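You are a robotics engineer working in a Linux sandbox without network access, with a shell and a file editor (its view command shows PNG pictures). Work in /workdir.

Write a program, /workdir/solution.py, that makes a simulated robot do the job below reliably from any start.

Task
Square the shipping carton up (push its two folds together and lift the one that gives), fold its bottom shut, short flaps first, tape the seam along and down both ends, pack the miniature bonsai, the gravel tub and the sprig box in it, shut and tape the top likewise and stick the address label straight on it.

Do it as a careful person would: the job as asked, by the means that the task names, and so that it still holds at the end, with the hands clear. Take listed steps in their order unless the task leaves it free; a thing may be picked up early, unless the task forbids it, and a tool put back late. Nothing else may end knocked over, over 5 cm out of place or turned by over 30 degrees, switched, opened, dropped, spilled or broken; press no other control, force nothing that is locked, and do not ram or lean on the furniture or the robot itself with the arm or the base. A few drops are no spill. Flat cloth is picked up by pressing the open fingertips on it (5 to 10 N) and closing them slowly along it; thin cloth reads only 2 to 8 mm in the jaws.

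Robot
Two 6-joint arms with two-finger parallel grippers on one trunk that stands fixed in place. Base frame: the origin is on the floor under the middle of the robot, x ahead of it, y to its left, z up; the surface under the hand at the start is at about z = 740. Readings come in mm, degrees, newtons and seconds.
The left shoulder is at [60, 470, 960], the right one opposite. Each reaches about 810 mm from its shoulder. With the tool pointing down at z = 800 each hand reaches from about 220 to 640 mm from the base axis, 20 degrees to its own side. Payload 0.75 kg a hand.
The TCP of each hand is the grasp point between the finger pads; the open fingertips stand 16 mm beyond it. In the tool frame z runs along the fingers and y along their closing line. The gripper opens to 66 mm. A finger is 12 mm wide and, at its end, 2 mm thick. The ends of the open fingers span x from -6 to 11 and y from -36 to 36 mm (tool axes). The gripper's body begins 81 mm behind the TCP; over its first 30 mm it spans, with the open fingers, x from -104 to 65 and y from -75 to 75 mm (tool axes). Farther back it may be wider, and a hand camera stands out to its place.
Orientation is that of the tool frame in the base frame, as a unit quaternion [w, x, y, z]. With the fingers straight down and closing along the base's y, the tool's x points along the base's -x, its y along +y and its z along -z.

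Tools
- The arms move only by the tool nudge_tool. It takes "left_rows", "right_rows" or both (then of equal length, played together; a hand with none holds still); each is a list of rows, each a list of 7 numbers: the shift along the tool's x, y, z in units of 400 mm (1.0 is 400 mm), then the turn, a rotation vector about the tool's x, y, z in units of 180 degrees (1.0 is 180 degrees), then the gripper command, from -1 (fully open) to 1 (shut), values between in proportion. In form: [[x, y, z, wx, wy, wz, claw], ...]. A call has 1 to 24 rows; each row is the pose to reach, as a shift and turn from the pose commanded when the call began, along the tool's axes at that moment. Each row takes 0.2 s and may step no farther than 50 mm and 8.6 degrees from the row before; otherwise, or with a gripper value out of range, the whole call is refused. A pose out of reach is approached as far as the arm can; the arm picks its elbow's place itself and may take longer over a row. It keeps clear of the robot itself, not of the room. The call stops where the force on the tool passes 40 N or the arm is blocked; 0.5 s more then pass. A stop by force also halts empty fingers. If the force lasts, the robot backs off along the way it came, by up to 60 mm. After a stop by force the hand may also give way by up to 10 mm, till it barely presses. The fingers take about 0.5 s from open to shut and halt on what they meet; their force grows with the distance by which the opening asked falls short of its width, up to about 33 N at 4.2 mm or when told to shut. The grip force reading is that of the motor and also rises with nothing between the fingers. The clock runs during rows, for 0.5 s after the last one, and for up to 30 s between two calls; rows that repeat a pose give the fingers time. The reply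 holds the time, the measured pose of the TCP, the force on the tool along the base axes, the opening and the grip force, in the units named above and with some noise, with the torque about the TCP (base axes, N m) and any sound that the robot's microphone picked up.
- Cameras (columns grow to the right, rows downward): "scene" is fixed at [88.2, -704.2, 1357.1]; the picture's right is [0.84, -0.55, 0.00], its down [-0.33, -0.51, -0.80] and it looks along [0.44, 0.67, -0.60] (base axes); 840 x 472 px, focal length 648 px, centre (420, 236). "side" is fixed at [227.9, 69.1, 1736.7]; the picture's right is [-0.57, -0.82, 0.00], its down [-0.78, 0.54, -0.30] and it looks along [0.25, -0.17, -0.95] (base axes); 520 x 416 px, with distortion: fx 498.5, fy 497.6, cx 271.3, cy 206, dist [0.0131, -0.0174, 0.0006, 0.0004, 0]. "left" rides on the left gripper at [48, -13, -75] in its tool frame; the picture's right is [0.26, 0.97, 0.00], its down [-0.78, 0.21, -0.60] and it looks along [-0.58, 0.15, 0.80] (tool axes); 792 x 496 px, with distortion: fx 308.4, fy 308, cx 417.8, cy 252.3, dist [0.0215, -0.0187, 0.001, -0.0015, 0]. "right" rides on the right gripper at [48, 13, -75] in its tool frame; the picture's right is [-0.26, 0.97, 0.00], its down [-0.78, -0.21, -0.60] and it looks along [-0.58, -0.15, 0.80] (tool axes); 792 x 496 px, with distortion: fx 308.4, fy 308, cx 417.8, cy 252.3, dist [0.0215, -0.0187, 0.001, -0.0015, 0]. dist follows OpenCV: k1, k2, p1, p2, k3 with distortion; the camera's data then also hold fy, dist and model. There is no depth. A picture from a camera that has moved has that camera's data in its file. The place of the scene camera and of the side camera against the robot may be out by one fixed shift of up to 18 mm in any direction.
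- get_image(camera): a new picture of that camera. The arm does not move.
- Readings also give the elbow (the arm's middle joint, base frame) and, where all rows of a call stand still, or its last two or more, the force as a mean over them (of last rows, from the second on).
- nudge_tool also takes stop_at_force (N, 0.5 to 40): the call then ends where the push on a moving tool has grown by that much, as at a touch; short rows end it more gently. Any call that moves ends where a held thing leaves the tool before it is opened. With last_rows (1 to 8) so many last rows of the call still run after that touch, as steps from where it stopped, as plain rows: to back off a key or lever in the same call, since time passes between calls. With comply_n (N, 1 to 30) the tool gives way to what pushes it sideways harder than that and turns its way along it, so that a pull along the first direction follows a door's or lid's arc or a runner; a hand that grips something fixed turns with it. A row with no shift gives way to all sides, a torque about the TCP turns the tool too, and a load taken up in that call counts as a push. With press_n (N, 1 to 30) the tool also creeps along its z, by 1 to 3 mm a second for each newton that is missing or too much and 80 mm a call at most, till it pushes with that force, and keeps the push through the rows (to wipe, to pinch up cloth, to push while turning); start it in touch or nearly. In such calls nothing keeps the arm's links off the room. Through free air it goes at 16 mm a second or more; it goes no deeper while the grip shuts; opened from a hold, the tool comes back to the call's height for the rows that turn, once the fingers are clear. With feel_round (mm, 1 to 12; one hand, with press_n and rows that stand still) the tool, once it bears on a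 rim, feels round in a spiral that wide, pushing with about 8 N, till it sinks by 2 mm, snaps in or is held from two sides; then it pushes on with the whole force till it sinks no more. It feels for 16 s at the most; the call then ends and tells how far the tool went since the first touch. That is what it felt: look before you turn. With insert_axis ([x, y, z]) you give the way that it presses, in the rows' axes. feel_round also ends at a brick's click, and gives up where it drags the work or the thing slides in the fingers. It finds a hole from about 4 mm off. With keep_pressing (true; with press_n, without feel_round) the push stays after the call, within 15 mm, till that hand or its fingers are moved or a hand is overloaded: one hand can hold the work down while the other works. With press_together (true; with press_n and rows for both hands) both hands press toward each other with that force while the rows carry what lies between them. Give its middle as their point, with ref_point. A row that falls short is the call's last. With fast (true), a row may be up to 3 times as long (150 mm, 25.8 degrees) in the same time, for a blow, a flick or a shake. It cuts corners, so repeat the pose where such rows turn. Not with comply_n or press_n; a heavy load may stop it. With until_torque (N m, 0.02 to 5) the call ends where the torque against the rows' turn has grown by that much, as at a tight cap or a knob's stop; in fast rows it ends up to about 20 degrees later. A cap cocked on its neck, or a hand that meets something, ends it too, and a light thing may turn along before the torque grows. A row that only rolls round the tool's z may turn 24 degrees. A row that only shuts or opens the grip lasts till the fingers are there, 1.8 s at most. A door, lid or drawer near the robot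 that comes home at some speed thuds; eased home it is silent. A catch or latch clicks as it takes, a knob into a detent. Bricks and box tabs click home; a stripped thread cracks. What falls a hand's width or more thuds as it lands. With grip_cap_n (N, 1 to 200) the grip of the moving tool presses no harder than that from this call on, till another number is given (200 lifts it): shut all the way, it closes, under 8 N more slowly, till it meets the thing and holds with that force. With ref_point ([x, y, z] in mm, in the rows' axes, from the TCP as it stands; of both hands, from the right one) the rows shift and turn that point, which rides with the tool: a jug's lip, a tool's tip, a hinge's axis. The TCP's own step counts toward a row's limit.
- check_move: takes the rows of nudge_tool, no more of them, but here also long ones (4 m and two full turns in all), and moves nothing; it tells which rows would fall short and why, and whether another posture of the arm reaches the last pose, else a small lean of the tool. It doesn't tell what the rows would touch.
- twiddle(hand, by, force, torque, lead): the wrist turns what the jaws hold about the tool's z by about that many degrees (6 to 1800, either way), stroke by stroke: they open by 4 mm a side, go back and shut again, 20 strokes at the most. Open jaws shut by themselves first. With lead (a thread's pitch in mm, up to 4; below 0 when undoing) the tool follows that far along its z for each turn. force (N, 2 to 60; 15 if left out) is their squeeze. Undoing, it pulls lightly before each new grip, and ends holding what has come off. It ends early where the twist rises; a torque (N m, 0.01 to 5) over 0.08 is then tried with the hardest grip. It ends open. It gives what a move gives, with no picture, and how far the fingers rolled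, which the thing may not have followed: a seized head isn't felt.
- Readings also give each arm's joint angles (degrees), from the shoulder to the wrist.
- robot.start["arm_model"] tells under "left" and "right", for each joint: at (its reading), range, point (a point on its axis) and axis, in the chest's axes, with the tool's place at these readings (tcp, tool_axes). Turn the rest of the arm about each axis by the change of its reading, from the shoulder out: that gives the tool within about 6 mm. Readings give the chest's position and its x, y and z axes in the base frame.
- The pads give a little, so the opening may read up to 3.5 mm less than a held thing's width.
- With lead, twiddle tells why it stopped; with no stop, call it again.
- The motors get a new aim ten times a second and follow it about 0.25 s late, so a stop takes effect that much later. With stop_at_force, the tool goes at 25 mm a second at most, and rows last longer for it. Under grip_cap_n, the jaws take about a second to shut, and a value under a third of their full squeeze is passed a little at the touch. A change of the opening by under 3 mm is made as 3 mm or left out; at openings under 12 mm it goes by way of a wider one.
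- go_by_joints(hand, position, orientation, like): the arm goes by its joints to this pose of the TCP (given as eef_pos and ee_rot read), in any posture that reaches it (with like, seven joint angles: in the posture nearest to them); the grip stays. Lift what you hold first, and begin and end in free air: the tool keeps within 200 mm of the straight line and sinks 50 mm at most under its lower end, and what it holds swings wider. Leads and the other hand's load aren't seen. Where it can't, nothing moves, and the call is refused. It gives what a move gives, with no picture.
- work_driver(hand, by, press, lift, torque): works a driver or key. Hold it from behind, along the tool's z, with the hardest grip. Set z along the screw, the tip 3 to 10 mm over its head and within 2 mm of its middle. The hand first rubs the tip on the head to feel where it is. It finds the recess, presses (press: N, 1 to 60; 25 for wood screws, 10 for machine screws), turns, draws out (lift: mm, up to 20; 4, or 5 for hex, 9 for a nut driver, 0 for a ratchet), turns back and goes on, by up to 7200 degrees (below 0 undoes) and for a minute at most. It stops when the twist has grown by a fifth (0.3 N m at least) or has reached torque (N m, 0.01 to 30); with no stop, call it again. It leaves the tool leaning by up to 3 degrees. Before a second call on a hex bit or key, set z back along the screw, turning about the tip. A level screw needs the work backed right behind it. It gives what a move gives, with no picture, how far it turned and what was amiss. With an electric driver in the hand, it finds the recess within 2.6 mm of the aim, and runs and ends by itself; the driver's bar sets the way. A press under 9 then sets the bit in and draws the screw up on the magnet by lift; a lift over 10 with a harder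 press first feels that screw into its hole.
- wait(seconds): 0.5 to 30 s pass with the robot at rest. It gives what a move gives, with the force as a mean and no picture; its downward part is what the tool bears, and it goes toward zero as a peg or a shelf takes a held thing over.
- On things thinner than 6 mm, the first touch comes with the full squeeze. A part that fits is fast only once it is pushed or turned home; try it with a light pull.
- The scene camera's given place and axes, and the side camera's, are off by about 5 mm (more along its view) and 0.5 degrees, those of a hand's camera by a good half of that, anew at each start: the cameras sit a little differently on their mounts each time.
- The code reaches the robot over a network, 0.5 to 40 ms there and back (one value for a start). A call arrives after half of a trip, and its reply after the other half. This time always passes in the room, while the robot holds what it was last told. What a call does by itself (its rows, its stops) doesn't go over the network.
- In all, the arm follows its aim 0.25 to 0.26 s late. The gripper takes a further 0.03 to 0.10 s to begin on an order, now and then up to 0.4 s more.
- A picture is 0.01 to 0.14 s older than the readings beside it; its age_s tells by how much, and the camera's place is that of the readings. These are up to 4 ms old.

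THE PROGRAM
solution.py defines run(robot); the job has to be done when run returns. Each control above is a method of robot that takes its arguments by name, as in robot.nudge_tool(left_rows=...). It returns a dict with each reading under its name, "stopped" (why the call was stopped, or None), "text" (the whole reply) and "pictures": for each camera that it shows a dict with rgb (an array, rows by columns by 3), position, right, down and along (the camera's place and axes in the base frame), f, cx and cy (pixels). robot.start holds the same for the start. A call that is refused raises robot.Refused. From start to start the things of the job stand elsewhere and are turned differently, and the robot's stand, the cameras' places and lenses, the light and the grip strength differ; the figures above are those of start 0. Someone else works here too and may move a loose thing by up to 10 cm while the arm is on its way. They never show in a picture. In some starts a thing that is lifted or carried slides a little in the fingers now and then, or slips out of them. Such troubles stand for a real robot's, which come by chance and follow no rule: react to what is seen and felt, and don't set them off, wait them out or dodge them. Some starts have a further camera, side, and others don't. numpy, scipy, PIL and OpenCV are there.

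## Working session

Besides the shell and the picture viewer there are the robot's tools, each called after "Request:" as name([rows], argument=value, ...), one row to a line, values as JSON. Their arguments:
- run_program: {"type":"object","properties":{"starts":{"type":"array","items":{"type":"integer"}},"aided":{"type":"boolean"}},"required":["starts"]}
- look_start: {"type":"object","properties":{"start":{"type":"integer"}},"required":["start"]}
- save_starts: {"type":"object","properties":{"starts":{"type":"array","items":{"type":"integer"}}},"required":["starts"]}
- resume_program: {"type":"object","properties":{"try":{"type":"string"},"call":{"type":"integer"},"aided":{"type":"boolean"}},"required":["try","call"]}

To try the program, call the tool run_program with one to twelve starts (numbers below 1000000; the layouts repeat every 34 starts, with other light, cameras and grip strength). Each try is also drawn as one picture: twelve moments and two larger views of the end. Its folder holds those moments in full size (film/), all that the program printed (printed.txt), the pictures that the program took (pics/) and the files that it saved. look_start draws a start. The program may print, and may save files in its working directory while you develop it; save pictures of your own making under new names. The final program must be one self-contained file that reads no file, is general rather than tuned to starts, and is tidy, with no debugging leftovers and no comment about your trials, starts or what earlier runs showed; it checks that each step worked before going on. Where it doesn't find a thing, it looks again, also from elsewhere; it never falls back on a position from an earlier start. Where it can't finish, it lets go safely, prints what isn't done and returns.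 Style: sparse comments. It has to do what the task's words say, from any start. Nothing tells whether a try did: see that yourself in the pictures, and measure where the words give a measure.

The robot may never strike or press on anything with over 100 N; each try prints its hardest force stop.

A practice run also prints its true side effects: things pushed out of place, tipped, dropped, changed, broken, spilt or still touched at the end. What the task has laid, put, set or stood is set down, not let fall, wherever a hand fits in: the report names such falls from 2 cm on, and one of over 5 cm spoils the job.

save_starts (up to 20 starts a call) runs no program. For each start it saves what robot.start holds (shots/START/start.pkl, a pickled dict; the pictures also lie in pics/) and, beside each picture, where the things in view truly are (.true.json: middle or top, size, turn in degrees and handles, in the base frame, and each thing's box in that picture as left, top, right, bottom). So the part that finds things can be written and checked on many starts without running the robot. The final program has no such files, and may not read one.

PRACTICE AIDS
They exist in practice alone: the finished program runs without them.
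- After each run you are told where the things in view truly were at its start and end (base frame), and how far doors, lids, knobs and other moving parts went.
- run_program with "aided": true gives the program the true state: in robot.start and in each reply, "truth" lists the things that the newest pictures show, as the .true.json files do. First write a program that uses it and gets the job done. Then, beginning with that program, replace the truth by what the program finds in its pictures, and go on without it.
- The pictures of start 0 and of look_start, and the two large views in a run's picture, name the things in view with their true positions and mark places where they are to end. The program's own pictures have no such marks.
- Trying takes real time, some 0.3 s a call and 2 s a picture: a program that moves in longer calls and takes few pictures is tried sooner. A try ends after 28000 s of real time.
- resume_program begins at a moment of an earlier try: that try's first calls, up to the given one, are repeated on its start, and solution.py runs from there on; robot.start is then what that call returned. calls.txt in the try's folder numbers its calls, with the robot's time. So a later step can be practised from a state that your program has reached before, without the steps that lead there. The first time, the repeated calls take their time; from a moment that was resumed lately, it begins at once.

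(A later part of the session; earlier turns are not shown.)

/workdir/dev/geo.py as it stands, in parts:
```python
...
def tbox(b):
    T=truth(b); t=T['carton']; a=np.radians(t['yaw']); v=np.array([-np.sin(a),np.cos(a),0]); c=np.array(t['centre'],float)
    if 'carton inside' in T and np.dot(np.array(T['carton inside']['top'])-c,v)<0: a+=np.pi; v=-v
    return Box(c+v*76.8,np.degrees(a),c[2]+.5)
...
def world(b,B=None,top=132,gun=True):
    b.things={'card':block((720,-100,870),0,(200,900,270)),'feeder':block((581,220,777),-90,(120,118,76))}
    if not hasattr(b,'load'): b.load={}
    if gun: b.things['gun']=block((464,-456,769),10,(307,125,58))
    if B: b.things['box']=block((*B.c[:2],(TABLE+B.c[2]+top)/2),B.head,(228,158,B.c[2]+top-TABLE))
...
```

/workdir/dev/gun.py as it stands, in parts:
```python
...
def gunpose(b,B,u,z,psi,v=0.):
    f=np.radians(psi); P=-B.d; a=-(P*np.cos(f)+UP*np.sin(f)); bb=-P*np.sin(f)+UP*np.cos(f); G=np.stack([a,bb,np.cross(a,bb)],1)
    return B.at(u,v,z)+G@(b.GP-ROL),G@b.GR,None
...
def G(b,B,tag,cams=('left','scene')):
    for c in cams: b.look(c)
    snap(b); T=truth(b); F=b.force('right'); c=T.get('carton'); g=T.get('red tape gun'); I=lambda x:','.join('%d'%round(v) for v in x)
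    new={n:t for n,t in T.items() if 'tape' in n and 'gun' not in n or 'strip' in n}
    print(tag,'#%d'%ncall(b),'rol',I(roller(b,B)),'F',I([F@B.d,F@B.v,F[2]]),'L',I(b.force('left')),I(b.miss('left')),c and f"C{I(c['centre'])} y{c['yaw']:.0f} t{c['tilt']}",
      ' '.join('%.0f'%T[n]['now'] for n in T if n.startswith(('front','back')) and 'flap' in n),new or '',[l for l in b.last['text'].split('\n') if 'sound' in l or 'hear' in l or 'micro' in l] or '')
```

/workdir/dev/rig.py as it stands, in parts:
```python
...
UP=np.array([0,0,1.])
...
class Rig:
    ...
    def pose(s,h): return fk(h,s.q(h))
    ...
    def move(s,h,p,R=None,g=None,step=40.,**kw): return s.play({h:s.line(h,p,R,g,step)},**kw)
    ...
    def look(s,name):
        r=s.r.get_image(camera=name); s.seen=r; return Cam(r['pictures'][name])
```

```bash
cd /workdir && cat mk mo last && cat dev/base.py && cat dev/rig.py
```

```text
#!/usr/bin/env python3
import sys,glob,pickle,base64,subprocess,os
os.chdir('/workdir'); f,*a=sys.argv[1:]; st=''; off=base=0
if len(a)>1:
    d=glob.glob(f'runs/{a[0]}*')[0]; off=int(a[1]); L=pickle.load(open(d+'/log.pkl','rb'))
    base=len([l for l in open(d+'/calls.txt') if l.strip()])-len([l for l in L if l[0] not in('note','start')])
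    try: st=base64.b64encode(pickle.load(open(d+'/state.pkl','rb'))[1][off]).decode()
    except Exception as e: print('no snapshot',repr(e)[:50])
open('solution.py','w').write(f'STATE={st!r}; OFFSET={off}; BASE={base}\n'+''.join(open(x).read() for x in['dev/base.py','dev/rig.py','dev/aid.py','dev/geo.py']+f.split('+')))
o=subprocess.run(['python3','dev/dry.py']+a,capture_output=True,text=True); t=o.stderr.split('\n')
print('\n'.join([l for l in t if 'near trunk' in l][:2]+[l for l in t if l and 'near trunk' not in l][-6:]+[o.stdout.strip()]))
#!/usr/bin/env python3
# mo PATTERN[,PATTERN] [cols] [tilewidth] [crop x0,y0,x1,y1 | -] [slice a:b:c] [run offset or name]
import sys,glob,cv2,numpy as np,os
a=sys.argv[1:]+[None]*6; cv2.imwrite("/workdir/tmp/m.png",np.zeros((8,8,3),np.uint8))
runs=sorted(glob.glob('/workdir/runs/*'))
d=runs[-1] if not a[5] else (runs[-int(a[5])] if a[5].isdigit() else '/workdir/runs/'+a[5])
fs=sorted(set(f for p in a[0].split(',') for f in (glob.glob(f'{d}/film/*.png') if p=='film' else glob.glob(f'{d}/{p[1:]}*.*g') if p[0]=='@' else glob.glob(f'{d}/pics/*{p}*.png'))))
if a[4] and a[4]!='-': fs=fs[slice(*[int(x) if x else None for x in a[4].split(':')])]
cols=int(a[1] or 4); W=int(a[2] or 400); o=[]
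for f in fs:
    im=cv2.imread(f)
    if a[3] and a[3]!='-': x0,y0,x1,y1=map(int,a[3].split(',')); im=im[y0:y1,x0:x1]
    im=cv2.resize(im,(W,int(W*im.shape[0]/im.shape[1])),interpolation=cv2.INTER_AREA if W<im.shape[1] else cv2.INTER_CUBIC)
    cv2.putText(im,os.path.basename(f)[:-4],(2,12),0,.42,(0,0,0),3); cv2.putText(im,os.path.basename(f)[:-4],(2,12),0,.42,(0,255,255),1); o.append(im)
H=max(i.shape[0] for i in o); o=[np.pad(i,((0,H-i.shape[0]),(0,0),(0,0))) for i in o]
while len(o)%cols and len(o)>cols: o.append(o[0]*0)
im=np.vstack([np.hstack(o[i:i+cols]) for i in range(0,len(o),cols)]); cv2.imwrite('/workdir/tmp/m.png',im); print(d,len(fs),im.shape)
#!/bin/bash
d=$(ls -d /workdir/runs/* | tail -${1:-1} | head -1); echo $d; grep -v '^ *$' $d/out.txt | cut -c1-${2:-220}
import numpy as np, cv2, pickle
from scipy.spatial.transform import Rotation as Rot
SIDE={'left':-1,'right':1}
HANDS=('left','right')
TOOL=np.array([[0,0,1.],[0,1,0],[-1,0,0]])
QLO=np.array([-175,-104,2,-175,-105,-175.]); QHI=np.array([175,70,178,175,126,175.])
def rx(a): c,s=np.cos(a),np.sin(a); return np.array([[1,0,0],[0,c,-s],[0,s,c]])
def ry(a): c,s=np.cos(a),np.sin(a); return np.array([[c,0,s],[0,1,0],[-s,0,c]])
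def rz(a): c,s=np.cos(a),np.sin(a); return np.array([[c,-s,0],[s,c,0],[0,0,1]])
def q2R(q): return Rot.from_quat([q[1],q[2],q[3],q[0]]).as_matrix()
def R2q(R): q=Rot.from_matrix(R).as_quat(); return [float(q[3]),float(q[0]),float(q[1]),float(q[2])]
def rv(R): return Rot.from_matrix(R).as_rotvec()
def ex(w): return Rot.from_rotvec(w).as_matrix()
def unit(v): v=np.array(v,float); return v/np.linalg.norm(v)
def frame(z,y):
    z=unit(z); y=np.array(y,float); y=unit(y-z*(y@z))
    return np.stack([np.cross(y,z),y,z],1)
def chain(h,q):
    s=SIDE[h]; q=np.radians(q)
    S=np.array([60,-470.*s,960]); R1=rz(s*q[0]); R2=R1@ry(q[1]); E=S+R2@[60,0,300]
    R3=R2@ry(q[2]-np.pi/2); W=E+R3@[300,0,0]; R4=R3@rx(s*q[3]); R5=R4@ry(q[4]); R6=R5@rx(s*q[5])
    T=W+R6@[199.6,0,0]
    return T,R6@TOOL,np.array([S,S,E,W,W,W]),np.array([s*R1[:,2],R2[:,1],R3[:,1],s*R4[:,0],R5[:,1],s*R6[:,0]])
def fk(h,q): return chain(h,q)[:2]
def ik(h,p,R,near=None):
    s=SIDE[h]; R6=R@TOOL.T; W=p-R6[:,0]*199.6-[60,-470.*s,960]
    a=np.arctan2(W[1],W[0]); r=np.hypot(W[0],W[1]); d=np.hypot(r,W[2]); U=np.hypot(60,300)
    if d>U+300-1 or d<60: return None
    up=np.arctan2(r,W[2])-np.arccos((U*U+d*d-9e4)/(2*U*d)); q2=up-np.arctan2(60,300)
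    pitch=np.arctan2(-(W[2]-U*np.cos(up)),r-U*np.sin(up))
    M=(rz(a)@ry(pitch)).T@R6; best=None
    for sg in(1,-1):
        q5=sg*np.arccos(np.clip(M[0,0],-1,1)); q4=np.arctan2(sg*M[1,0],-sg*M[2,0]); q6=np.arctan2(sg*M[0,1],sg*M[0,2])
        q=np.degrees([s*a,q2,pitch-q2+np.pi/2,s*q4,q5,s*q6])
        if near is None: return q
        q[[3,5]]+=360*np.round((np.asarray(near)[[3,5]]-q[[3,5]])/360)
        if best is None or np.abs(q-near).sum()<np.abs(best-near).sum(): best=q
    return best
def margin(q): return -99 if q is None else min((q-QLO).min(),(QHI-q).min())
def q6(r,h): q=r[h+'_joint angles']; return np.array(q[:2]+q[3:],float)
def jac(h,q):
    T,R,P,A=chain(h,q); return np.vstack([np.cross(A,T-P).T/1000,A.T])
class Log:
    def __init__(s,robot): s.r=robot; s.start=robot.start; s.Refused=robot.Refused; s.log=[('start',{},robot.start)]
    def __getattr__(s,n):
        def f(**kw):
            r=getattr(s.r,n)(**kw); s.log.append((n,kw,r)); return r
        return f
    def note(s,**kw): s.log.append(('note',kw,{}))
    def save(s):
        out=[]
        for n,kw,r in s.log:
            r=dict(r); r['pictures']={c:dict(p,rgb=cv2.imencode('.jpg',p['rgb'],[1,96])[1]) for c,p in r.get('pictures',{}).items()}; out.append((n,kw,r))
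        pickle.dump(out,open('log.pkl','wb'))
def load(d):
    L=pickle.load(open(d+'/log.pkl','rb'))
    for n,kw,r in L:
        for p in r['pictures'].values(): p['rgb']=cv2.imdecode(p['rgb'],1)
    return L
class Cam:
    def __init__(s,pic):
        s.rgb=pic['rgb']; s.p=np.array(pic['position'],float)
        U,_,V=np.linalg.svd(np.array([pic['right'],pic['down'],pic['along']],float).T); s.R=U@V
        s.f=np.array([pic['f'],pic.get('fy',pic['f'])]); s.c=np.array([pic['cx'],pic['cy']])-0.5
        s.k=np.array(pic.get('dist',[0]*5),float); s.h,s.w=s.rgb.shape[:2]
    def warp(s,x,y):
        r2=np.minimum(x*x+y*y,3.2); k=s.k; a=1+r2*(k[0]+r2*(k[1]+r2*k[4]))
        return x*a+2*k[2]*x*y+k[3]*(r2+2*x*x),y*a+k[2]*(r2+2*y*y)+2*k[3]*x*y
    def px(s,P):
        X=(np.asarray(P,float)-s.p)@s.R; z=np.maximum(X[...,2],1.)
        x,y=s.warp(np.clip(X[...,0]/z,-4,4),np.clip(X[...,1]/z,-4,4))
        return np.stack([x,y],-1)*s.f+s.c
    def ray(s,uv):
        d=(np.asarray(uv,float)-s.c)/s.f; x,y=d[...,0].copy(),d[...,1].copy()
        for _ in range(12):
            a,b=s.warp(x,y); x+=d[...,0]-a; y+=d[...,1]-b
        return np.stack([x,y,np.ones_like(x)],-1)@s.R.T
    def at(s,uv,z):
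        d=s.ray(uv); return s.p+d*((z-s.p[2])/d[...,2])[...,None]
def truecam(pic,rd,h,dq,mount=(0,0,0,0,0,0)):
    c=Cam(pic); q=q6(rd,h); a,A=fk(h,q); b,B=fk(h,q+dq); m=np.array(mount,float)
    b=b+B@m[:3]; B=B@ex(np.radians(m[3:]))
    c.p=b+B@A.T@(c.p-a); c.R=B@A.T@c.R; return c
def rect(cam,o,u,v,ur,vr,s=2.):
    U,V=np.meshgrid(np.arange(ur[0],ur[1],1/s),np.arange(vr[1],vr[0],-1/s))
    uv=cam.px(np.array(o)+U[...,None]*u+V[...,None]*v).astype(np.float32)
    return cv2.remap(cam.rgb,uv[...,0],uv[...,1],cv2.INTER_CUBIC)
def grid(im,ur,vr,s,d=20):
    im=np.ascontiguousarray(im[...,::-1]); o=im.copy()
    for x in range(int(np.ceil(ur[0]/d))*d,int(ur[1]),d):
        cv2.line(o,(int((x-ur[0])*s),0),(int((x-ur[0])*s),9999),(255,255,255)); 
    for y in range(int(np.ceil(vr[0]/d))*d,int(vr[1]),d):
        cv2.line(o,(0,int((vr[1]-y)*s)),(9999,int((vr[1]-y)*s)),(255,255,255))
    im=cv2.addWeighted(im,.7,o,.3,0)
    for x in range(int(np.ceil(ur[0]/d))*d,int(ur[1]),d): cv2.putText(im,str(x),(int((x-ur[0])*s)+1,10),0,.35,(0,255,255))
    for y in range(int(np.ceil(vr[0]/d))*d,int(vr[1]),d): cv2.putText(im,str(y),(0,int((vr[1]-y)*s)-2),0,.35,(0,255,255))
    return im
def hull(h,p,R,gap=66.):
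    g=gap/2; P=[(x*a,y*b,z) for a in(-1,1) for b in(-1,1) for x,y,z in((6,g+2,16),(25,g+25,-48),(32,75,-75),(32,75,-95),(30,30,-130),(30,35,-200))]
    P+=[(x,y,z) for x in(-110,-70) for y in(-25,25) for z in(-97,-130)]+[(65,13*SIDE[h]+y,z) for y in(-22,22) for z in(-70,-100)]
    return np.array(P,float)@R.T+p
def trunk_gap(h,p,R,gap=66.):
    P=hull(h,p,R,gap); return np.maximum(P[:,0]-174,P[:,2]-846).min()
TABLE=740.
UP=np.array([0,0,1.])
STIFF=np.array([72,160,136,100,60,20.])
def grip_value(mm): return float(np.clip(1-mm/33.,-1,1))
def gravity(h,q):
    T,R,P,A=chain(h,q); S,E,W=P[0],P[2],P[3]; t=np.zeros(6)
    for m,c,n in((.8,S+.68*(E-S),2),(.75,E+.6*(W-E),3),(.95,W+.5*(T-W),6)):
        t[:n]+=(np.cross(c-P[:n],[0,0,-9.81*m/1000])*A[:n]).sum(1)
    return t
def slack(h,q):
    G=gravity(h,q)
    return G*[0,.135,.15,.3,.15,0],np.array([.21,.2+.05*abs(G[1]),.42,.1,.1,.22])
class Rig:
    def __init__(s,robot):
        s.r=robot; s.last=robot.start
        s.dq={h:np.zeros(6) for h in HANDS}
        s.cmd={h:s.read(h) for h in HANDS}
        s.bias={h:np.zeros(6) for h in HANDS}; s.way={h:np.zeros(6) for h in HANDS}
        s.push={h:np.zeros(3) for h in HANDS}; s.goal={}
        s.gap={h:(66. if s.last[h+'_opening']>60 else s.last[h+'_opening']) if s.last[h+'_grasp_force']<8 else 0. for h in HANDS}
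    def read(s,h): return np.array(s.last[h+'_eef_pos'],float),q2R(s.last[h+'_ee_rot'])
    def q(s,h):
        q=q6(s.last,h); p,R=s.read(h); a,A=fk(h,q); J=jac(h,q); J[:3]*=5
        return q+s.dq[h]+np.degrees(np.linalg.solve(J.T@J+.01*np.eye(6),J.T@np.r_[(p-a)/200,rv(R@A.T)]))
    def pose(s,h): return fk(h,s.q(h))
    def aim(s,h): return s.goal.get(h) or s.pose(h)
    def force(s,h): return np.array(s.last[h+'_force'],float)
    def joints(s,h,path):
        q=s.q(h); out=[]
        for p,R,*_ in path:
            q=ik(h,np.array(p,float),R,q)
            if q is None or margin(q-s.dq[h])<0 or abs(q[4])<8: raise ValueError(f'{h} hand cannot reach {np.round(p)} {q}')
            out.append(q)
        return out
    def play(s,paths,**kw):
        n=max(len(v) for v in paths.values()); nom={}
        for h,v in paths.items():
            v=v+[v[-1]]*(n-len(v)); at=s.q(h); nom[h]=[]; s.goal[h]=v[-1][:2]
            for q,(_,_,g) in zip(s.joints(h,v),v):
                sag,rub=slack(h,q); go=np.abs(q-at)>.06
                s.way[h]=np.where(go,np.sign(q-at),s.way[h]*.7); at=np.where(go,q,at)
                c=q-s.dq[h]-sag+rub*s.way[h]+s.bias[h]+np.degrees(jac(h,q)[:3].T@s.push[h]/STIFF)
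                nom[h].append(fk(h,np.clip(c,QLO+.3,QHI-.3))+(g,))
        rows={h:[] for h in paths}; prev={h:s.cmd[h] for h in paths}
        for k in range(n):
            m=max(max(np.linalg.norm(nom[h][k][0]-prev[h][0])/49,np.linalg.norm(rv(prev[h][1].T@nom[h][k][1]))/np.radians(8.4)) for h in paths)
            m=max(1,int(np.ceil(m)))
            for h in paths:
                p,R,g=nom[h][k]; p0,R0=prev[h]; w=rv(R0.T@R)
                rows[h]+=[(p0+(p-p0)*j/m,R0@ex(w*j/m),g) for j in range(1,m+1)]; prev[h]=(p,R)
        n=len(next(iter(rows.values()))); per=int(np.ceil(n/np.ceil(n/24)))
        for i in range(0,n,per):
            args={}
            for h in paths:
                p0,R0=s.cmd[h]; args[h+'_rows']=[]
                for p,R,g in rows[h][i:i+per]:
                    if g is not None: s.gap[h]=g
                    args[h+'_rows'].append([float(v) for v in(*(R0.T@(p-p0)/400),*(rv(R0.T@R)/np.pi),grip_value(s.gap[h]))])
                s.cmd[h]=(p,R)
            s.last=s.r.nudge_tool(**args,**kw)
            why=s.last['stopped'] or next((l for l in s.last['text'].split('\n') if 'out of reach' in l),None)
            if why:
                print('  !',why)
                for h in HANDS:
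                    if h in paths or h in why: s.cmd[h]=s.read(h); s.goal.pop(h,0); s.bias[h][:]=0; s.push[h]=np.zeros(3)
                return why
    def line(s,h,p,R=None,g=None,step=40.,start=None,n=None):
        p0,R0=start or s.aim(h); R=R0 if R is None else R; p=np.array(p,float); w=rv(R0.T@R)
        n=n or int(max(1,np.ceil(np.linalg.norm(p-p0)/step),np.ceil(np.degrees(np.linalg.norm(w))/7)))
        return [(p0+(p-p0)*k/n,R0@ex(w*k/n),g) for k in range(1,n+1)]
    def jline(s,h,p,R,g=None,like=None):
        q0=s.q(h); q1=ik(h,np.array(p,float),R,like)
        if q1 is None: raise ValueError(f'{h} hand cannot reach {np.round(p)}')
        q1[[3,5]]=(q1[[3,5]]+180)%360-180
        ts=np.linspace(0,1,60); P=[fk(h,q0+(q1-q0)*t) for t in ts]
        c=np.r_[0,np.cumsum([max(np.linalg.norm(b[0]-a[0])/42,np.linalg.norm(rv(a[1].T@b[1]))/np.radians(7.3),np.abs(q1-q0).max()/59/12) for a,b in zip(P,P[1:])])]
        n=max(1,int(np.ceil(c[-1]))); s.bias[h][:]=0
        return [fk(h,q0+(q1-q0)*t)+(g,) for t in np.interp(np.arange(1,n+1)/n*c[-1],c,ts)]
    def move(s,h,p,R=None,g=None,step=40.,**kw): return s.play({h:s.line(h,p,R,g,step)},**kw)
    def jmove(s,h,p,R,g=None,like=None): return s.play({h:s.jline(h,p,R,g,like)})
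    def miss(s,h): return s.pose(h)[0]-s.aim(h)[0]
    def learn(s,h,gain=.85,most=1.5):
        e=ik(h,*s.aim(h),s.q(h))-s.q(h); s.bias[h]=np.clip(s.bias[h]+gain*e,-most,most)
    def settle(s,*hands,tol=1.,tries=4,most=1.5):
        for _ in range(tries):
            off=[h for h in hands if np.linalg.norm(s.miss(h))>tol]
            if not off: return True
            for h in off: s.learn(h,most=most)
            if s.play({h:[s.aim(h)+(None,)] for h in off}): return False
    def anchor(s,h):
        q=s.q(h); c=q-s.dq[h]-slack(h,q)[0]; p,R=fk(h,c); s.goal[h]=s.pose(h)
        s.last=s.r.go_by_joints(hand=h,position=[float(x) for x in p],orientation=R2q(R),like=[float(x) for x in(c[0],c[1],0,*c[2:])]); s.cmd[h]=(p,R)
    def grip(s,h,g,n=3,**kw): return s.play({h:[s.aim(h)+(g,)]*n},**kw)
    def wait(s,t): s.last=s.r.wait(seconds=t)
    def look(s,name):
        r=s.r.get_image(camera=name); s.seen=r; return Cam(r['pictures'][name])
```

```bash
cd /workdir && cat dev/aid.py dev/geo.py dev/gun.py dev/x_tape.py
```

```text
np.set_printoptions(suppress=True,linewidth=170,precision=1)
DQ={7:{'left':[.57,-.08,.19,-1.95,.07,-.21],'right':[-1.09,.26,.15,4.09,-1.73,1.7]},1:{'left':[.08,.22,-.36,-.13,.24,3.56],'right':[-.11,-.09,.37,.55,-.93,.25]}}
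def truth(b):
    T={}
    for n,kw,r in b.r.log[::-1]:
        if 'truth' in r: return {t['name'].replace('shipping carton ','').replace('shipping ',''):t for t in r['truth']}
def show(b,tag,hands=HANDS,more=()):
    T=truth(b); o=f'{tag} #{len([l for l in b.r.log if l[0] not in("note","start")])}'
    for h in hands: o+=f' {h[0]}:{b.pose(h)[0].round()} e{(b.pose(h)[0]-b.aim(h)[0]).round()} F{b.force(h).round()} o{b.last[h+"_opening"]:.0f}'
    ang=' '.join(''.join(w[0] if w!='back' else 'k' for w in n.split()[:2])+'%d'%T[n]['now'] for n in sorted(T) if 'now' in T[n] and (abs(T[n]['now'])>=1))
    c=T.get('carton'); o+=' | '+ang+(f" C{np.array(c['centre']).astype(int)} y{c['yaw']:.0f} t{c['tilt']}" if c else '')
    for m in more:
        if m in T: o+=f" {m}{np.array(T[m]['centre']).astype(int)} y{T[m].get('yaw')} t{T[m].get('tilt')}"
    x={k:str(v)[:70] for k,v in b.last.items() if k=="stopped" and v or 'sound' in k or 'hear' in k}
    print(o,x or '')
SNAP={}
def ncall(b): return OFFSET+len([l for l in b.r.log if l[0] not in("note","start")])
def snap(b): SNAP[ncall(b)]=pickle.dumps({k:v for k,v in b.__dict__.items() if k not in('r','last','seen')})
def run(robot):
    import sys,traceback,base64
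    old=sys.stdout; sys.stdout=open('out.txt','w')
    robot=Log(robot); b=Rig(robot)
    if STATE: b.__dict__.update(pickle.loads(base64.b64decode(STATE)))
    try: main(b)
    except Exception: print(traceback.format_exc(limit=-3))
    finally: robot.save(); snap(b); pickle.dump((OFFSET,SNAP),open('state.pkl','wb')); sys.stdout.close(); sys.stdout=old
def tilt(head,down):
    a=np.radians(down); return unit(head)*np.cos(a)-UP*np.sin(a)
def best(h,p,z,y):
    c=[frame(z,y),frame(z,-np.array(y))]
    return max(c,key=lambda R:-999 if ik(h,p,R) is None else -abs(ik(h,p,R)[5]))
def camlook(h,eye,target,roll=0.,axis=(-.3,0,.95)):
    ax=unit([axis[0],axis[1]-.1*SIDE[h],axis[2]]); d=unit(np.array(target,float)-eye); bestv=None
    A=frame(ax,[0,1,0])
    for a in range(0,360,15):
        R=frame(d,np.cross(d,[.3,.2,1]))@rz(np.radians(a))@A.T; p=eye-R@[48,13*SIDE[h],-75]; q=ik(h,p,R)
        if q is None or q[4]<15 or abs(q[3])>150: continue
        sc=-abs(q[5]-roll)-max(0,40-q[2])*5
        if bestv is None or sc>bestv[0]: bestv=(sc,p,R)
    return bestv[1:]
def ang(b):
    T=truth(b); return ' '.join(''.join(w[0] if w!='back' else 'k' for w in n.split()[:2])+'%.1f'%T[n]['now'] for n in sorted(T) if 'now' in T[n] and abs(T[n]['now'])>=.1 and n!='back wall')
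def S(b,tag,cam=None,hands=HANDS):
    if cam: b.look(cam)
    snap(b); T=truth(b); o=f'{tag} #{ncall(b)}'
    I=lambda x:','.join('%d'%round(v) for v in x)
    for h in hands: o+=f' {h[0]}:{I(b.pose(h)[0])} e{I(b.miss(h))} F{I(b.force(h))}'
    c=T.get('carton'); print(o,'|',ang(b),f"C{I(c['centre'])} y{c['yaw']:.0f} t{c['tilt']}" if c else '',{k:str(v)[:70] for k,v in b.last.items() if k=="stopped" and v or 'sound' in k or 'hear' in k} or '')
def lowtip(R,gap): return R[:,2]*16-np.sign(R[2,1])*R[:,1]*(gap/2+2)
def cframe(b):
    t=truth(b)['carton']; a=np.radians(t['yaw']); d=np.array([np.cos(a),np.sin(a),0]); return np.array([*t['centre'][:2],TABLE]),d,np.cross(UP,d)
def path_margin(h,path,dq=0):
    q=ik(h,*path[0][:2]); m=99
    for p,R,*_ in path:
        q=ik(h,np.array(p,float),R,q) if q is not None else None
        if q is None: return -99
        m=min(m,margin(q-dq),abs(q[4])-12,trunk_gap(h,p,R))
    return m
def rolls(h,pts,z,y):
    return max([frame(z,y),frame(z,-np.array(y))],key=lambda R:path_margin(h,[(p,R) for p in pts]))
def tipz(b,h,gap=66): p,R=b.pose(h); return (p+lowtip(R,gap))[2]
def begin(b,s=7):
    b.dq={h:np.array(v) for h,v in DQ[s].items()}
    for h in HANDS: b.anchor(h)
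def tube(b):
    T=truth(b); t=T['carton']; a=np.radians(t['yaw']); d=np.array([np.cos(a),np.sin(a),0])
    th=[T[n]['now'] if n!='back wall' else 180-T[n]['now'] for n in('left wall','right wall','back wall') if n in T]
    return np.array(t['centre'],float),d,np.cross(UP,d),th[0]
def pick_roll(h,make):
    return max((make(1),make(-1)),key=lambda P:path_margin(h,P))
def hand_dist(h,p,R,gap,P,fingers=True):
    x,y,z=((P-p)@R).T
    def box(x0,x1,y0,y1,z0,z1):
        e=np.stack([np.maximum(x0-x,x-x1),np.maximum(y0-y,y-y1),np.maximum(z0-z,z-z1)])
        return np.linalg.norm(np.maximum(e,0),axis=0)+np.minimum(e.max(0),0)
    c=13*SIDE[h]; D=[box(-32,32,-75,75,-95,-75),box(-38,30,-35,35,-215,-85),box(-110,-38,-25,25,-130,-97),box(32,65,c-22,c+22,-100,-72)]
    if fingers:
        k=np.clip(16-z,0,64); D.append(box(-6-.3*k,6+.3*k,-99,99,-75,16)*0+np.max([.96*(np.abs(x)-6-.3*k),gap/2-np.abs(y),.94*(np.abs(y)-gap/2-2-.36*k),z-16,-75-z],0))
    return np.min(D,0).min()
def sheet(o,a,b,n=9.):
    s=np.linspace(0,1,int(np.linalg.norm(a)/n)+2); t=np.linspace(0,1,int(np.linalg.norm(b)/n)+2)
    return (o+s[:,None,None]*a+t[None,:,None]*b).reshape(-1,3)
class Box:
    def __init__(s,c,head,mid):
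        s.c=np.array([c[0],c[1],mid],float); a=np.radians(head); s.d=np.array([np.cos(a),np.sin(a),0]); s.v=np.cross(UP,s.d); s.head=head
    def at(s,u,v,z): return s.c+s.d*u+s.v*v+UP*z
    def side(s,k):
        return {'l':(-s.d,111.8,51.8,143),'r':(s.d,111.8,51.8,143),'f':(-s.v,76.8,55.7,215),'k':(s.v,76.8,55.7,215)}[k]
    def flap(s,k,deg,r,off=0.,along=0.):
        o,w,z,_=s.side(k); a=np.radians(deg); t=s.v if k in 'lr' else s.d
        return s.c+o*w+UP*z+r*(UP*np.cos(a)-o*np.sin(a))+off*(o*np.cos(a)+UP*np.sin(a))+t*along
    def flap_pts(s,k,deg,n=9.):
        w=s.side(k)[3]; o=s.flap(k,deg,0,0,-w/2); return sheet(o,s.flap(k,deg,76.3,0,-w/2)-o,s.flap(k,deg,0,0,w/2)-o,n)
    def wall_pts(s,k):
        w=s.side(k)[3]+7; o=s.flap(k,0,0,0,-w/2); return sheet(o,-UP*111,s.flap(k,0,0,0,w/2)-o)
def orient(head,down,roll):
    z=tilt([np.cos(np.radians(head)),np.sin(np.radians(head)),0],down); return frame(z,[-np.sin(np.radians(head)),np.cos(np.radians(head)),0])@rz(np.radians(roll))
def reach_margin(h,path):
    q=ik(h,*path[0][:2]); m=99
    for p,R,*_ in path:
        q=ik(h,np.array(p,float),R,q) if q is not None else None
        if q is None: return -99
        m=min(m,margin(q),abs(q[4])-12,trunk_gap(h,p,R),(q[2]-2)*0+(592-np.linalg.norm(p-R[:,2]*199.6-[60,-470*SIDE[h],960]))*.7)
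    return m
def tbox(b):
    T=truth(b); t=T['carton']; a=np.radians(t['yaw']); v=np.array([-np.sin(a),np.cos(a),0]); c=np.array(t['centre'],float)
    if 'carton inside' in T and np.dot(np.array(T['carton inside']['top'])-c,v)<0: a+=np.pi; v=-v
    return Box(c+v*76.8,np.degrees(a),c[2]+.5)
def tip(p,R): return p-R[:,2]*16
def edge(B,k,a,R,beyond=22,along=0.,gap=0):
    o=B.side(k)[0]; f=unit(R[:,2]*[1,1,0]); p=B.flap(k,a,76.3,0,along)+f*beyond-R[:,2]*16; P=B.flap_pts(k,a,3); P=P[np.linalg.norm(P-p,axis=1)<60]; lo,hi=-30,40
    for z in np.arange(40,-30,-.5):
        if hand_dist('left',p+UP*z,R,gap,P)<1.75: return p+UP*z
def chains(h,Q):
    s=SIDE[h]; Q=np.radians(Q); E=lambda a,t:Rot.from_euler(a,t[:,None]).as_matrix()
    S=np.array([60,-470.*s,960]); R2=E('z',s*Q[:,0])@E('y',Q[:,1]); R3=R2@E('y',Q[:,2]-np.pi/2)
    elbow=S+R2@[60,0,300]; wrist=elbow+R3@[300,0,0]; R6=R3@E('x',s*Q[:,3])@E('y',Q[:,4])@E('x',s*Q[:,5])
    return S,elbow,wrist,wrist+R6@[199.6,0,0],R6@TOOL
def hand_balls(h,gap):
    g=gap/2; B=[(0,s*(g+y),z,r) for s in(-1,1) for y,z,r in((1,12,6),(4,0,11),(8,-18,17),(12,-40,24),(12,-62,26))]
    B+=[(x,y,-85,18) for x in(-17,17) for y in(-60,-30,0,30,60)]
    return np.array(B+[(-5,0,-115,42),(0,0,-160,42),(0,0,-200,45),(-90,0,-113,35),(-55,0,-110,25),(50,13*SIDE[h],-85,25)],float)
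def arm_balls(h,Q,gap,load=None):
    S,E,W,T,R=chains(h,np.atleast_2d(Q)); B=hand_balls(h,gap)
    if load is not None: B=np.vstack([B,load])
    t=np.linspace(0,.85,5)[None,:,None]
    P=np.concatenate([T[:,None]+B[:,:3]@R.transpose(0,2,1),E[:,None]+(W-E)[:,None]*t,S+(E-S)[:,None]*t[:,2:]],1)
    return P,np.r_[B[:,3],[40]*5,[50]*3]
def block(c,head,size): return np.array(c,float),rz(np.radians(head)),np.array(size,float)/2
def clearance(b,h,Q,gap=None):
    P,r=arm_balls(h,Q,b.gap[h] if gap is None else gap,b.load.get(h)); o='left' if h=='right' else 'right'
    D=[P[...,2]-TABLE,np.maximum(P[...,0]-174,P[...,2]-846)+8]
    for c,R,half in b.things.values():
        e=np.abs((P-c)@R)-half; D.append(np.linalg.norm(np.maximum(e,0),axis=-1)+np.minimum(e.max(-1),0))
    O,ro=arm_balls(o,b.q(o),b.gap[o],b.load.get(o))
    D.append((np.sqrt(np.maximum((P*P).sum(-1)[...,None]-2*P@O[0].T+(O[0]*O[0]).sum(-1),0))-ro).min(-1)-10)
    return (np.min(D,0)-r).min(1)
WEIGHT=np.array([8,8,6,3,4,1.5])
def route(b,h,qa,qb,gap=None,room=25.):
    ca,cb=clearance(b,h,np.array([qa,qb]),gap); span=lambda u,v:np.linalg.norm((u-v)*WEIGHT,axis=-1); rng=np.random.default_rng(1)
    def free(u,v):
        Q=np.linspace(u,v,int(span(u,v)/22)+2)
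        need=np.minimum(room,np.minimum(ca-3+.1*span(Q,qa),cb-3+.1*span(Q,qb)))
        return (clearance(b,h,Q,gap)>=need).all()
    if free(qa,qb): return [qa,qb]
    lo=np.maximum(QLO+8,[-60,-80,22,-170,16,-170]); hi=QHI-8; trees=[[[qa]],[[qb]]]
    for k in range(1500):
        q=np.clip(qa+(qb-qa)*rng.choice([0,1,rng.random()])+rng.normal(size=6)*[8,12,12,20,15,20]*rng.uniform(.3,1.5+k/200),lo,hi); found=[]
        for T in trees:
            near=min(T,key=lambda w:span(w[-1],q))
            if free(near[-1],q): T.append(near+[q]); found.append(near)
        if len(found)==2: break
    else: raise ValueError(f'no free way for the {h} hand')
    way=found[0]+[q]+found[1][::-1]
    for _ in range(25):
        if len(way)<3: break
        i,j=sorted(rng.choice(len(way)-1,2,replace=False)); u,v=(way[n]+(way[n+1]-way[n])*rng.random() for n in(i,j))
        if free(u,v): way=way[:i+1]+[u,v]+way[j+1:]
    return way
def travel(b,h,p,R,g=None):
    qb=ik(h,np.array(p,float),R)
    if qb is None: raise ValueError(f'{h} hand cannot reach {np.round(p)}')
    way=route(b,h,b.q(h),qb,max(b.gap[h],g or 0)); Q=np.vstack([np.linspace(u,v,30) for u,v in zip(way,way[1:])]); T,A=chains(h,Q)[3:]
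    turn=Rot.from_matrix(A[:-1].transpose(0,2,1)@A[1:]).magnitude()
    c=np.r_[0,np.cumsum(np.max([np.linalg.norm(np.diff(T,axis=0),axis=1)/40,np.degrees(turn)/7.2,np.abs(np.diff(Q,axis=0)).max(1)/11],0)+1e-9)]
    n=int(np.ceil(c[-1])); t=np.arange(1,n+1)/n*c[-1]; b.bias[h][:]=0; b.push[h]=np.zeros(3)
    return b.play({h:[fk(h,q)+(g,) for q in np.stack([np.interp(t,c,x) for x in Q.T],1)]})
def world(b,B=None,top=132,gun=True):
    b.things={'card':block((720,-100,870),0,(200,900,270)),'feeder':block((581,220,777),-90,(120,118,76))}
    if not hasattr(b,'load'): b.load={}
    if gun: b.things['gun']=block((464,-456,769),10,(307,125,58))
    if B: b.things['box']=block((*B.c[:2],(TABLE+B.c[2]+top)/2),B.head,(228,158,B.c[2]+top-TABLE))
def comply(b,h): J=jac(h,b.q(h))[:3]; return 1000*J@(J/STIFF).T
def follow(b,paths,most=10.,per=2,gain=.75,note=None):
    n=max(len(v) for v in paths.values())
    for i in range(0,n,per):
        why=b.play({h:v[i:i+per] or v[-1:] for h,v in paths.items()})
        if why: return why
        for h in paths:
            b.push[h][2]=np.clip(b.push[h][2]-gain*b.miss(h)[2]/(comply(b,h)[2,2]+.25),-most,0)
        if note: note(i)
ROL=np.array([144,-50,0.])
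def gun_in_hand(b):
    t=truth(b)['red tape gun']; p,R=b.pose('right'); a=rz(np.radians(t['yaw']))@ry(np.radians(t['tilt']))[:,0]; y=R[:,1]; a=unit(a-y*(a@y))
    G=np.stack([a,y,np.cross(a,y)],1); b.GP=G.T@(p-t['centre']); b.GR=G.T@R
    balls=np.array([(-130,-17,0,20),(-90,-17,0,20),(41,10,0,62),(100,-20,0,35),(140,-40,0,32)],float); balls[:,:3]=(balls[:,:3]-b.GP)@b.GR; b.load={'right':balls}
def gunpose(b,B,u,z,psi,v=0.):
    f=np.radians(psi); P=-B.d; a=-(P*np.cos(f)+UP*np.sin(f)); bb=-P*np.sin(f)+UP*np.cos(f); G=np.stack([a,bb,np.cross(a,bb)],1)
    return B.at(u,v,z)+G@(b.GP-ROL),G@b.GR,None
def roller(b,B):
    p,R=b.pose('right'); x=p+R@b.GR.T@(ROL-b.GP)-B.c; return np.array([x@B.d,x@B.v,x[2]])
def G(b,B,tag,cams=('left','scene')):
    for c in cams: b.look(c)
    snap(b); T=truth(b); F=b.force('right'); c=T.get('carton'); g=T.get('red tape gun'); I=lambda x:','.join('%d'%round(v) for v in x)
    new={n:t for n,t in T.items() if 'tape' in n and 'gun' not in n or 'strip' in n}
    print(tag,'#%d'%ncall(b),'rol',I(roller(b,B)),'F',I([F@B.d,F@B.v,F[2]]),'L',I(b.force('left')),I(b.miss('left')),c and f"C{I(c['centre'])} y{c['yaw']:.0f} t{c['tilt']}",
      ' '.join('%.0f'%T[n]['now'] for n in T if n.startswith(('front','back')) and 'flap' in n),new or '',[l for l in b.last['text'].split('\n') if 'sound' in l or 'hear' in l or 'micro' in l] or '')
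def main(b):
    b.look('scene'); gun_in_hand(b); B=tbox(b); print(b.GP,b.GR); world(b,B,60,False); top=57.2
    P=gunpose(b,B,155,top-50,120); travel(b,'right',*P); b.push['right']=UP*5; b.move('right',*P); b.settle('right',most=3); G(b,B,'near')
    print(truth(b).get('red tape gun'))
    for u in(135,127,122,117): b.move('right',*gunpose(b,B,u,top-50,120),step=5); G(b,B,f'u{u}',['left'])
    G(b,B,'pressed',['scene','side'])
    for z in(-30,-10): b.move('right',*gunpose(b,B,119,top+z,120),step=4); G(b,B,f'z{z}')
    b.play({'right':[gunpose(b,B,113.5+7*np.cos(a),top+7*np.sin(a),120) for a in np.radians([0,20,40,60,80,90])]}); G(b,B,'corner')
    for u in(90,60,30): b.move('right',*gunpose(b,B,u,top+6,100+u/5),step=6); G(b,B,f'u{u}')
```

```bash
cd /workdir
./last; ls runs/054*/pics | tail -30; cat runs/054*/printed.txt | tail -30 | cut -c1-400
```

```text
/workdir/runs/054_start7
[-47.6 -12.6   1.8] [[-0.7 -0.   0.7]
 [-0.   1.   0. ]
 [-0.7 -0.  -0.7]]
near #261 rol 155,-1,8 F 0,-1,-4 L 0,0,12 1,0,5 C293,-133,871 y-61 t90 90 90 1  
{'name': 'red tape gun', 'centre': [488.0, -338.0, 975.0], 'size': [307.0, 125.0, 58.0], 'yaw': 116.0, 'tilt': 91, 'foot_top_z': [810.0, 1139.0], 'handles': [[502.0, -366.0, 1064.0]]}
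u135 #263 rol 136,0,5 F 2,4,-3 L 0,1,10 1,0,5 C293,-133,871 y-61 t90 90 90 1  
u127 #265 rol 128,0,6 F 3,5,-4 L -1,0,10 1,0,5 C293,-133,871 y-61 t90 90 90 1  
u122 #267 rol 122,-1,6 F 2,5,-6 L -1,0,12 1,0,5 C293,-133,871 y-61 t90 90 90 1  
u117 #269 rol 122,1,6 F 3,4,-5 L 0,1,11 1,0,5 C293,-133,871 y-61 t90 90 90 1  
pressed #271 rol 122,1,6 F 3,4,-5 L 0,1,11 1,0,5 C293,-133,871 y-61 t90 90 90 1  
z-30 #274 rol 121,-1,24 F 1,1,-8 L -1,0,11 1,0,5 C293,-133,871 y-61 t90 90 90 1  
z-10 #277 rol 121,0,45 F 1,1,-7 L 0,0,10 1,0,5 C293,-133,871 y-61 t90 90 90 1  
corner #280 rol 115,0,63 F 3,3,-3 L 0,0,10 1,0,5 C293,-133,871 y-61 t90 90 90 1  
u90 #283 rol 87,2,70 F 2,3,0 L 0,0,10 1,0,5 C293,-133,871 y-61 t90 90 90 1  ['heard: rip']
u60 #286 rol 59,3,69 F 1,0,-5 L 0,0,11 1,0,5 C293,-133,871 y-61 t90 90 90 1  ['heard: rip']
Traceback (most recent call last):
  File "solution.py", line 183, in move
    def move(s,h,p,R=None,g=None,step=40.,**kw): return s.play({h:s.line(h,p,R,g,step)},**kw)
                                                        ~~~~~~^^^^^^^^^^^^^^^^^^^^^^^^^^^^^^^
  File "solution.py", line 143, in play
    for q,(_,_,g) in zip(s.joints(h,v),v):
                         ~~~~~~~~^^^^^
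  File "solution.py", line 136, in joints
    if q is None or margin(q-s.dq[h])<0 or abs(q[4])<8: raise ValueError(f'{h} hand cannot reach {np.round(p)} {q}')
                                                        ^^^^^^^^^^^^^^^^^^^^^^^^^^^^^^^^^^^^^^^^^^^^^^^^^^^^^^^^^^^^
ValueError: right hand cannot reach [ 424. -214. 1105.] [ 30.1 -12.1 108.5  19.3  35.7 178.4]
312_left.json
312_left.png
314_left.json
314_left.png
316_left.json
316_left.png
317_scene.json
317_scene.png
318_side.json
318_side.png
320_left.json
320_left.png
321_scene.json
321_scene.png
323_left.json
323_left.png
324_scene.json
324_scene.png
326_left.json
326_left.png
327_scene.json
327_scene.png
329_left.json
329_left.png
330_scene.json
330_scene.png
332_left.json
332_left.png
333_scene.json
333_scene.png
```

```bash
cd /workdir && ./mo 317_scene,318_side,333_scene,332_left 2 760 - -
```

```text
/workdir/runs/054_start7 4 (1216, 1520, 3)
```

View /workdir/tmp/m.png

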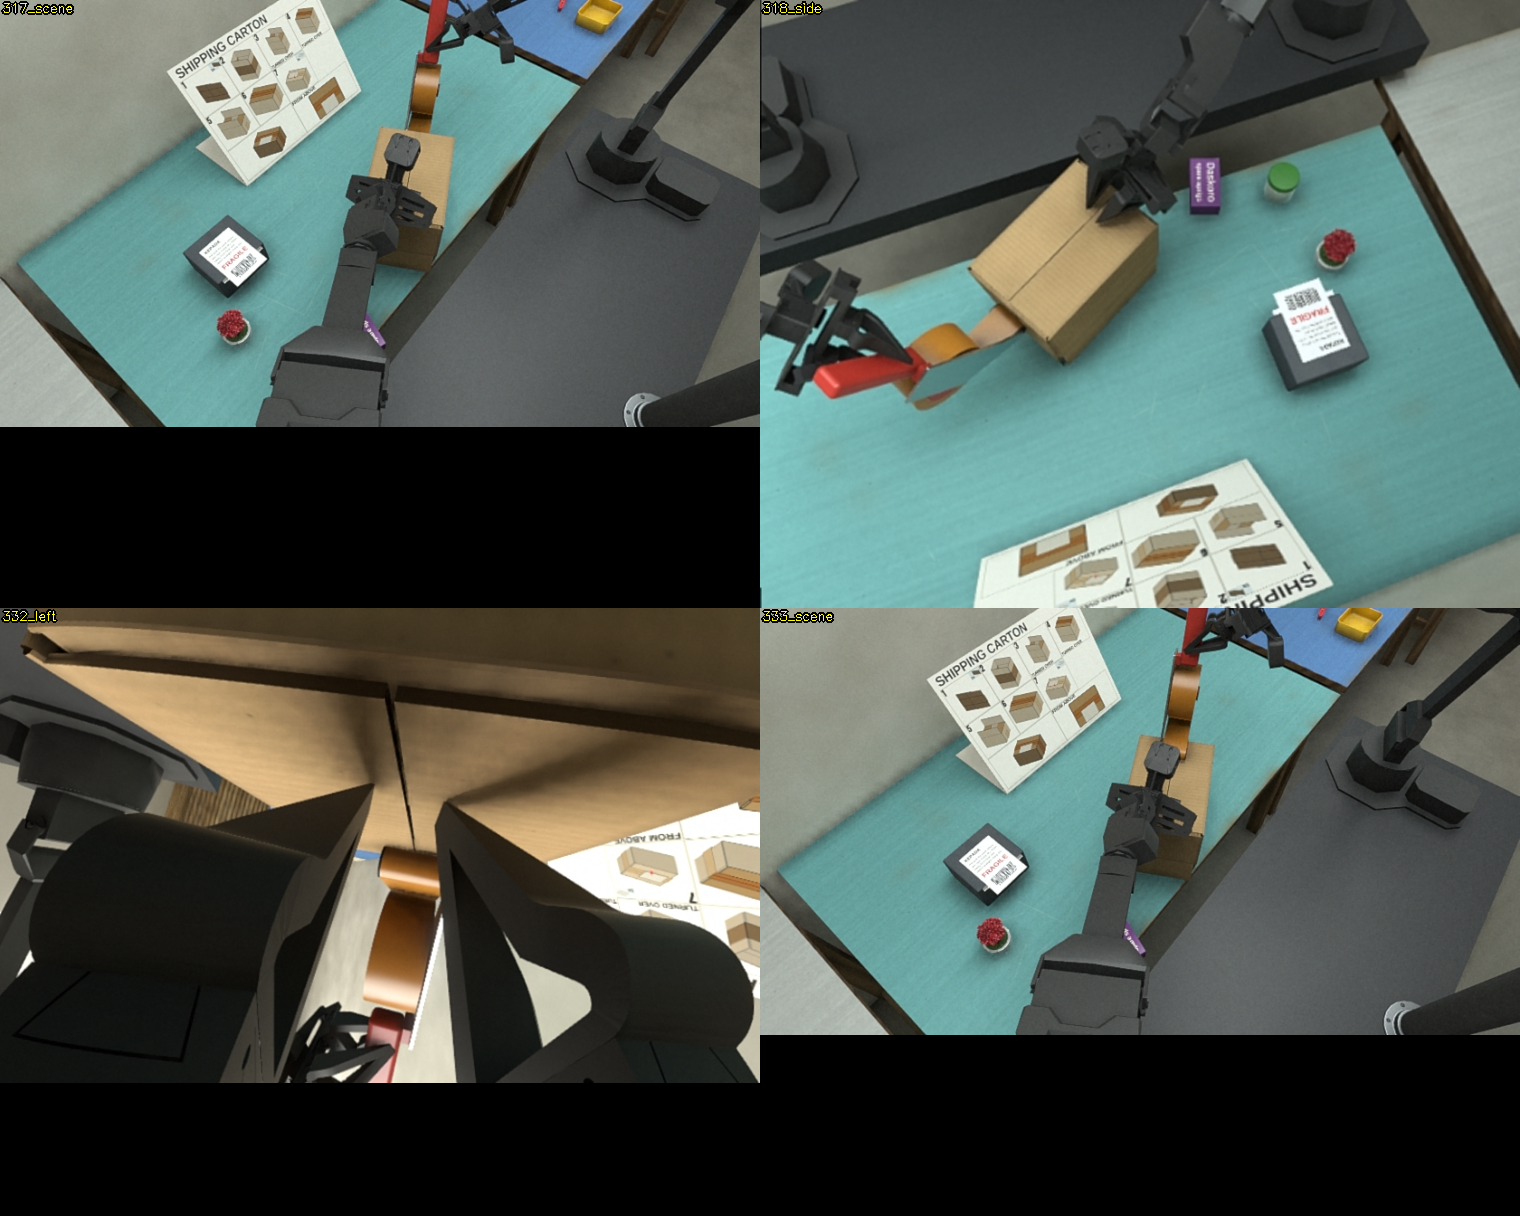

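```bash
cd /workdir && ls runs/054*/ runs/054*/film; cat runs/054*/calls.txt | tail -5 | cut -c1-200
```

```text
runs/054_start7/:
calls.txt
film
film.png
log.pkl
out.txt
pics
printed.txt
solution.py
state.pkl

runs/054_start7/film:
00_258s.png
01_273s.png
02_309s.png
03_325s.png
04_339s.png
05_339s.png
06_353s.png
07_354s.png
08_356s.png
09_358s.png
10_362s.png
11_362s.png
282 359.2 s get_image
283 359.2 s get_image
284 361.6 s nudge_tool
285 361.6 s get_image
286 361.6 s get_image
```

View /workdir/runs/054_start7/film.png

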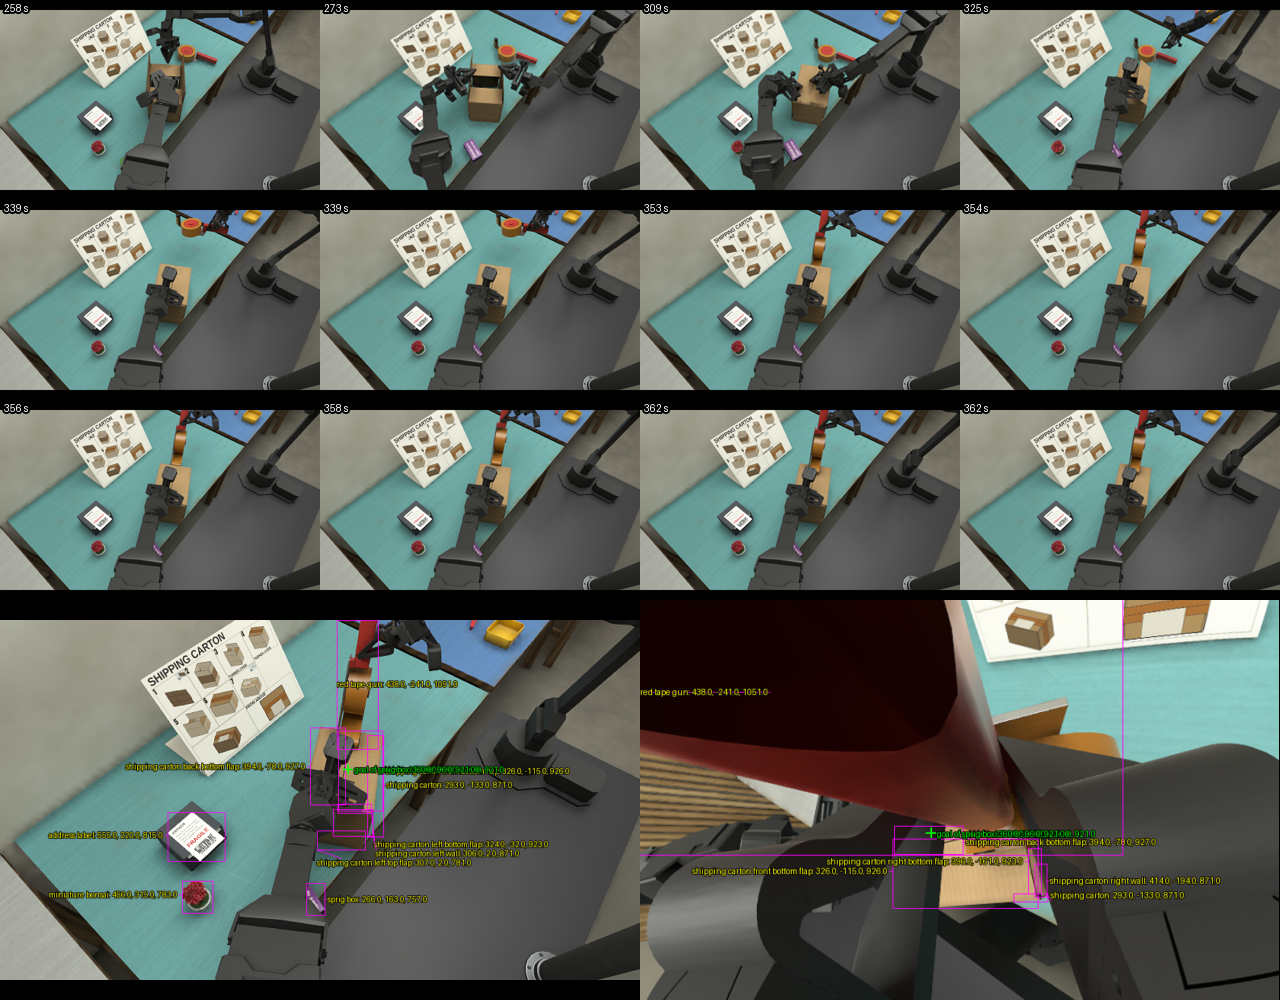

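```bash
cd /workdir && cat > dev/x_tape2.py <<'E'
def main(b):
    b.look('scene'); B=tbox(b); world(b,B,60,False); top=57.2; b.push['right']=UP*5
    b.move('right',*gunpose(b,B,35,top+6,118),step=6); G(b,B,'u35',['side'])
    b.move('right',*gunpose(b,B,10,top+6,118),step=6); G(b,B,'u10',['side'])
    for psi in(126,134,140,146,152):
        b.move('right',*gunpose(b,B,10,top+7,psi),step=6); G(b,B,f'psi{psi}',['left']); print(b.last['text'][-200:] if psi==152 else '',end='')
    b.move('right',*gunpose(b,B,10,top+50,140),step=10); G(b,B,'lift',['left','side'])
    b.move('right',*gunpose(b,B,100,top+90,140),step=20); G(b,B,'away',['left','side','scene'])
    p,R=b.pose('left')
    for z in(8,16,30,60): b.move('left',p+UP*z,R,step=5); G(b,B,f'L+{z}',['scene'])
    G(b,B,'end',['left','side'])
E
./mk dev/gun.py+dev/x_tape2.py 054 286
```

```text
Traceback (most recent call last):
  File "/workdir/solution.py", line 183, in move
    def move(s,h,p,R=None,g=None,step=40.,**kw): return s.play({h:s.line(h,p,R,g,step)},**kw)
  File "/workdir/solution.py", line 143, in play
    for q,(_,_,g) in zip(s.joints(h,v),v):
  File "/workdir/solution.py", line 136, in joints
    if q is None or margin(q-s.dq[h])<0 or abs(q[4])<8: raise ValueError(f'{h} hand cannot reach {np.round(p)} {q}')
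ValueError: right hand cannot reach [ 418. -205. 1106.] [ 32.5 -12.  108.2  15.7  35.2 182.5]
```

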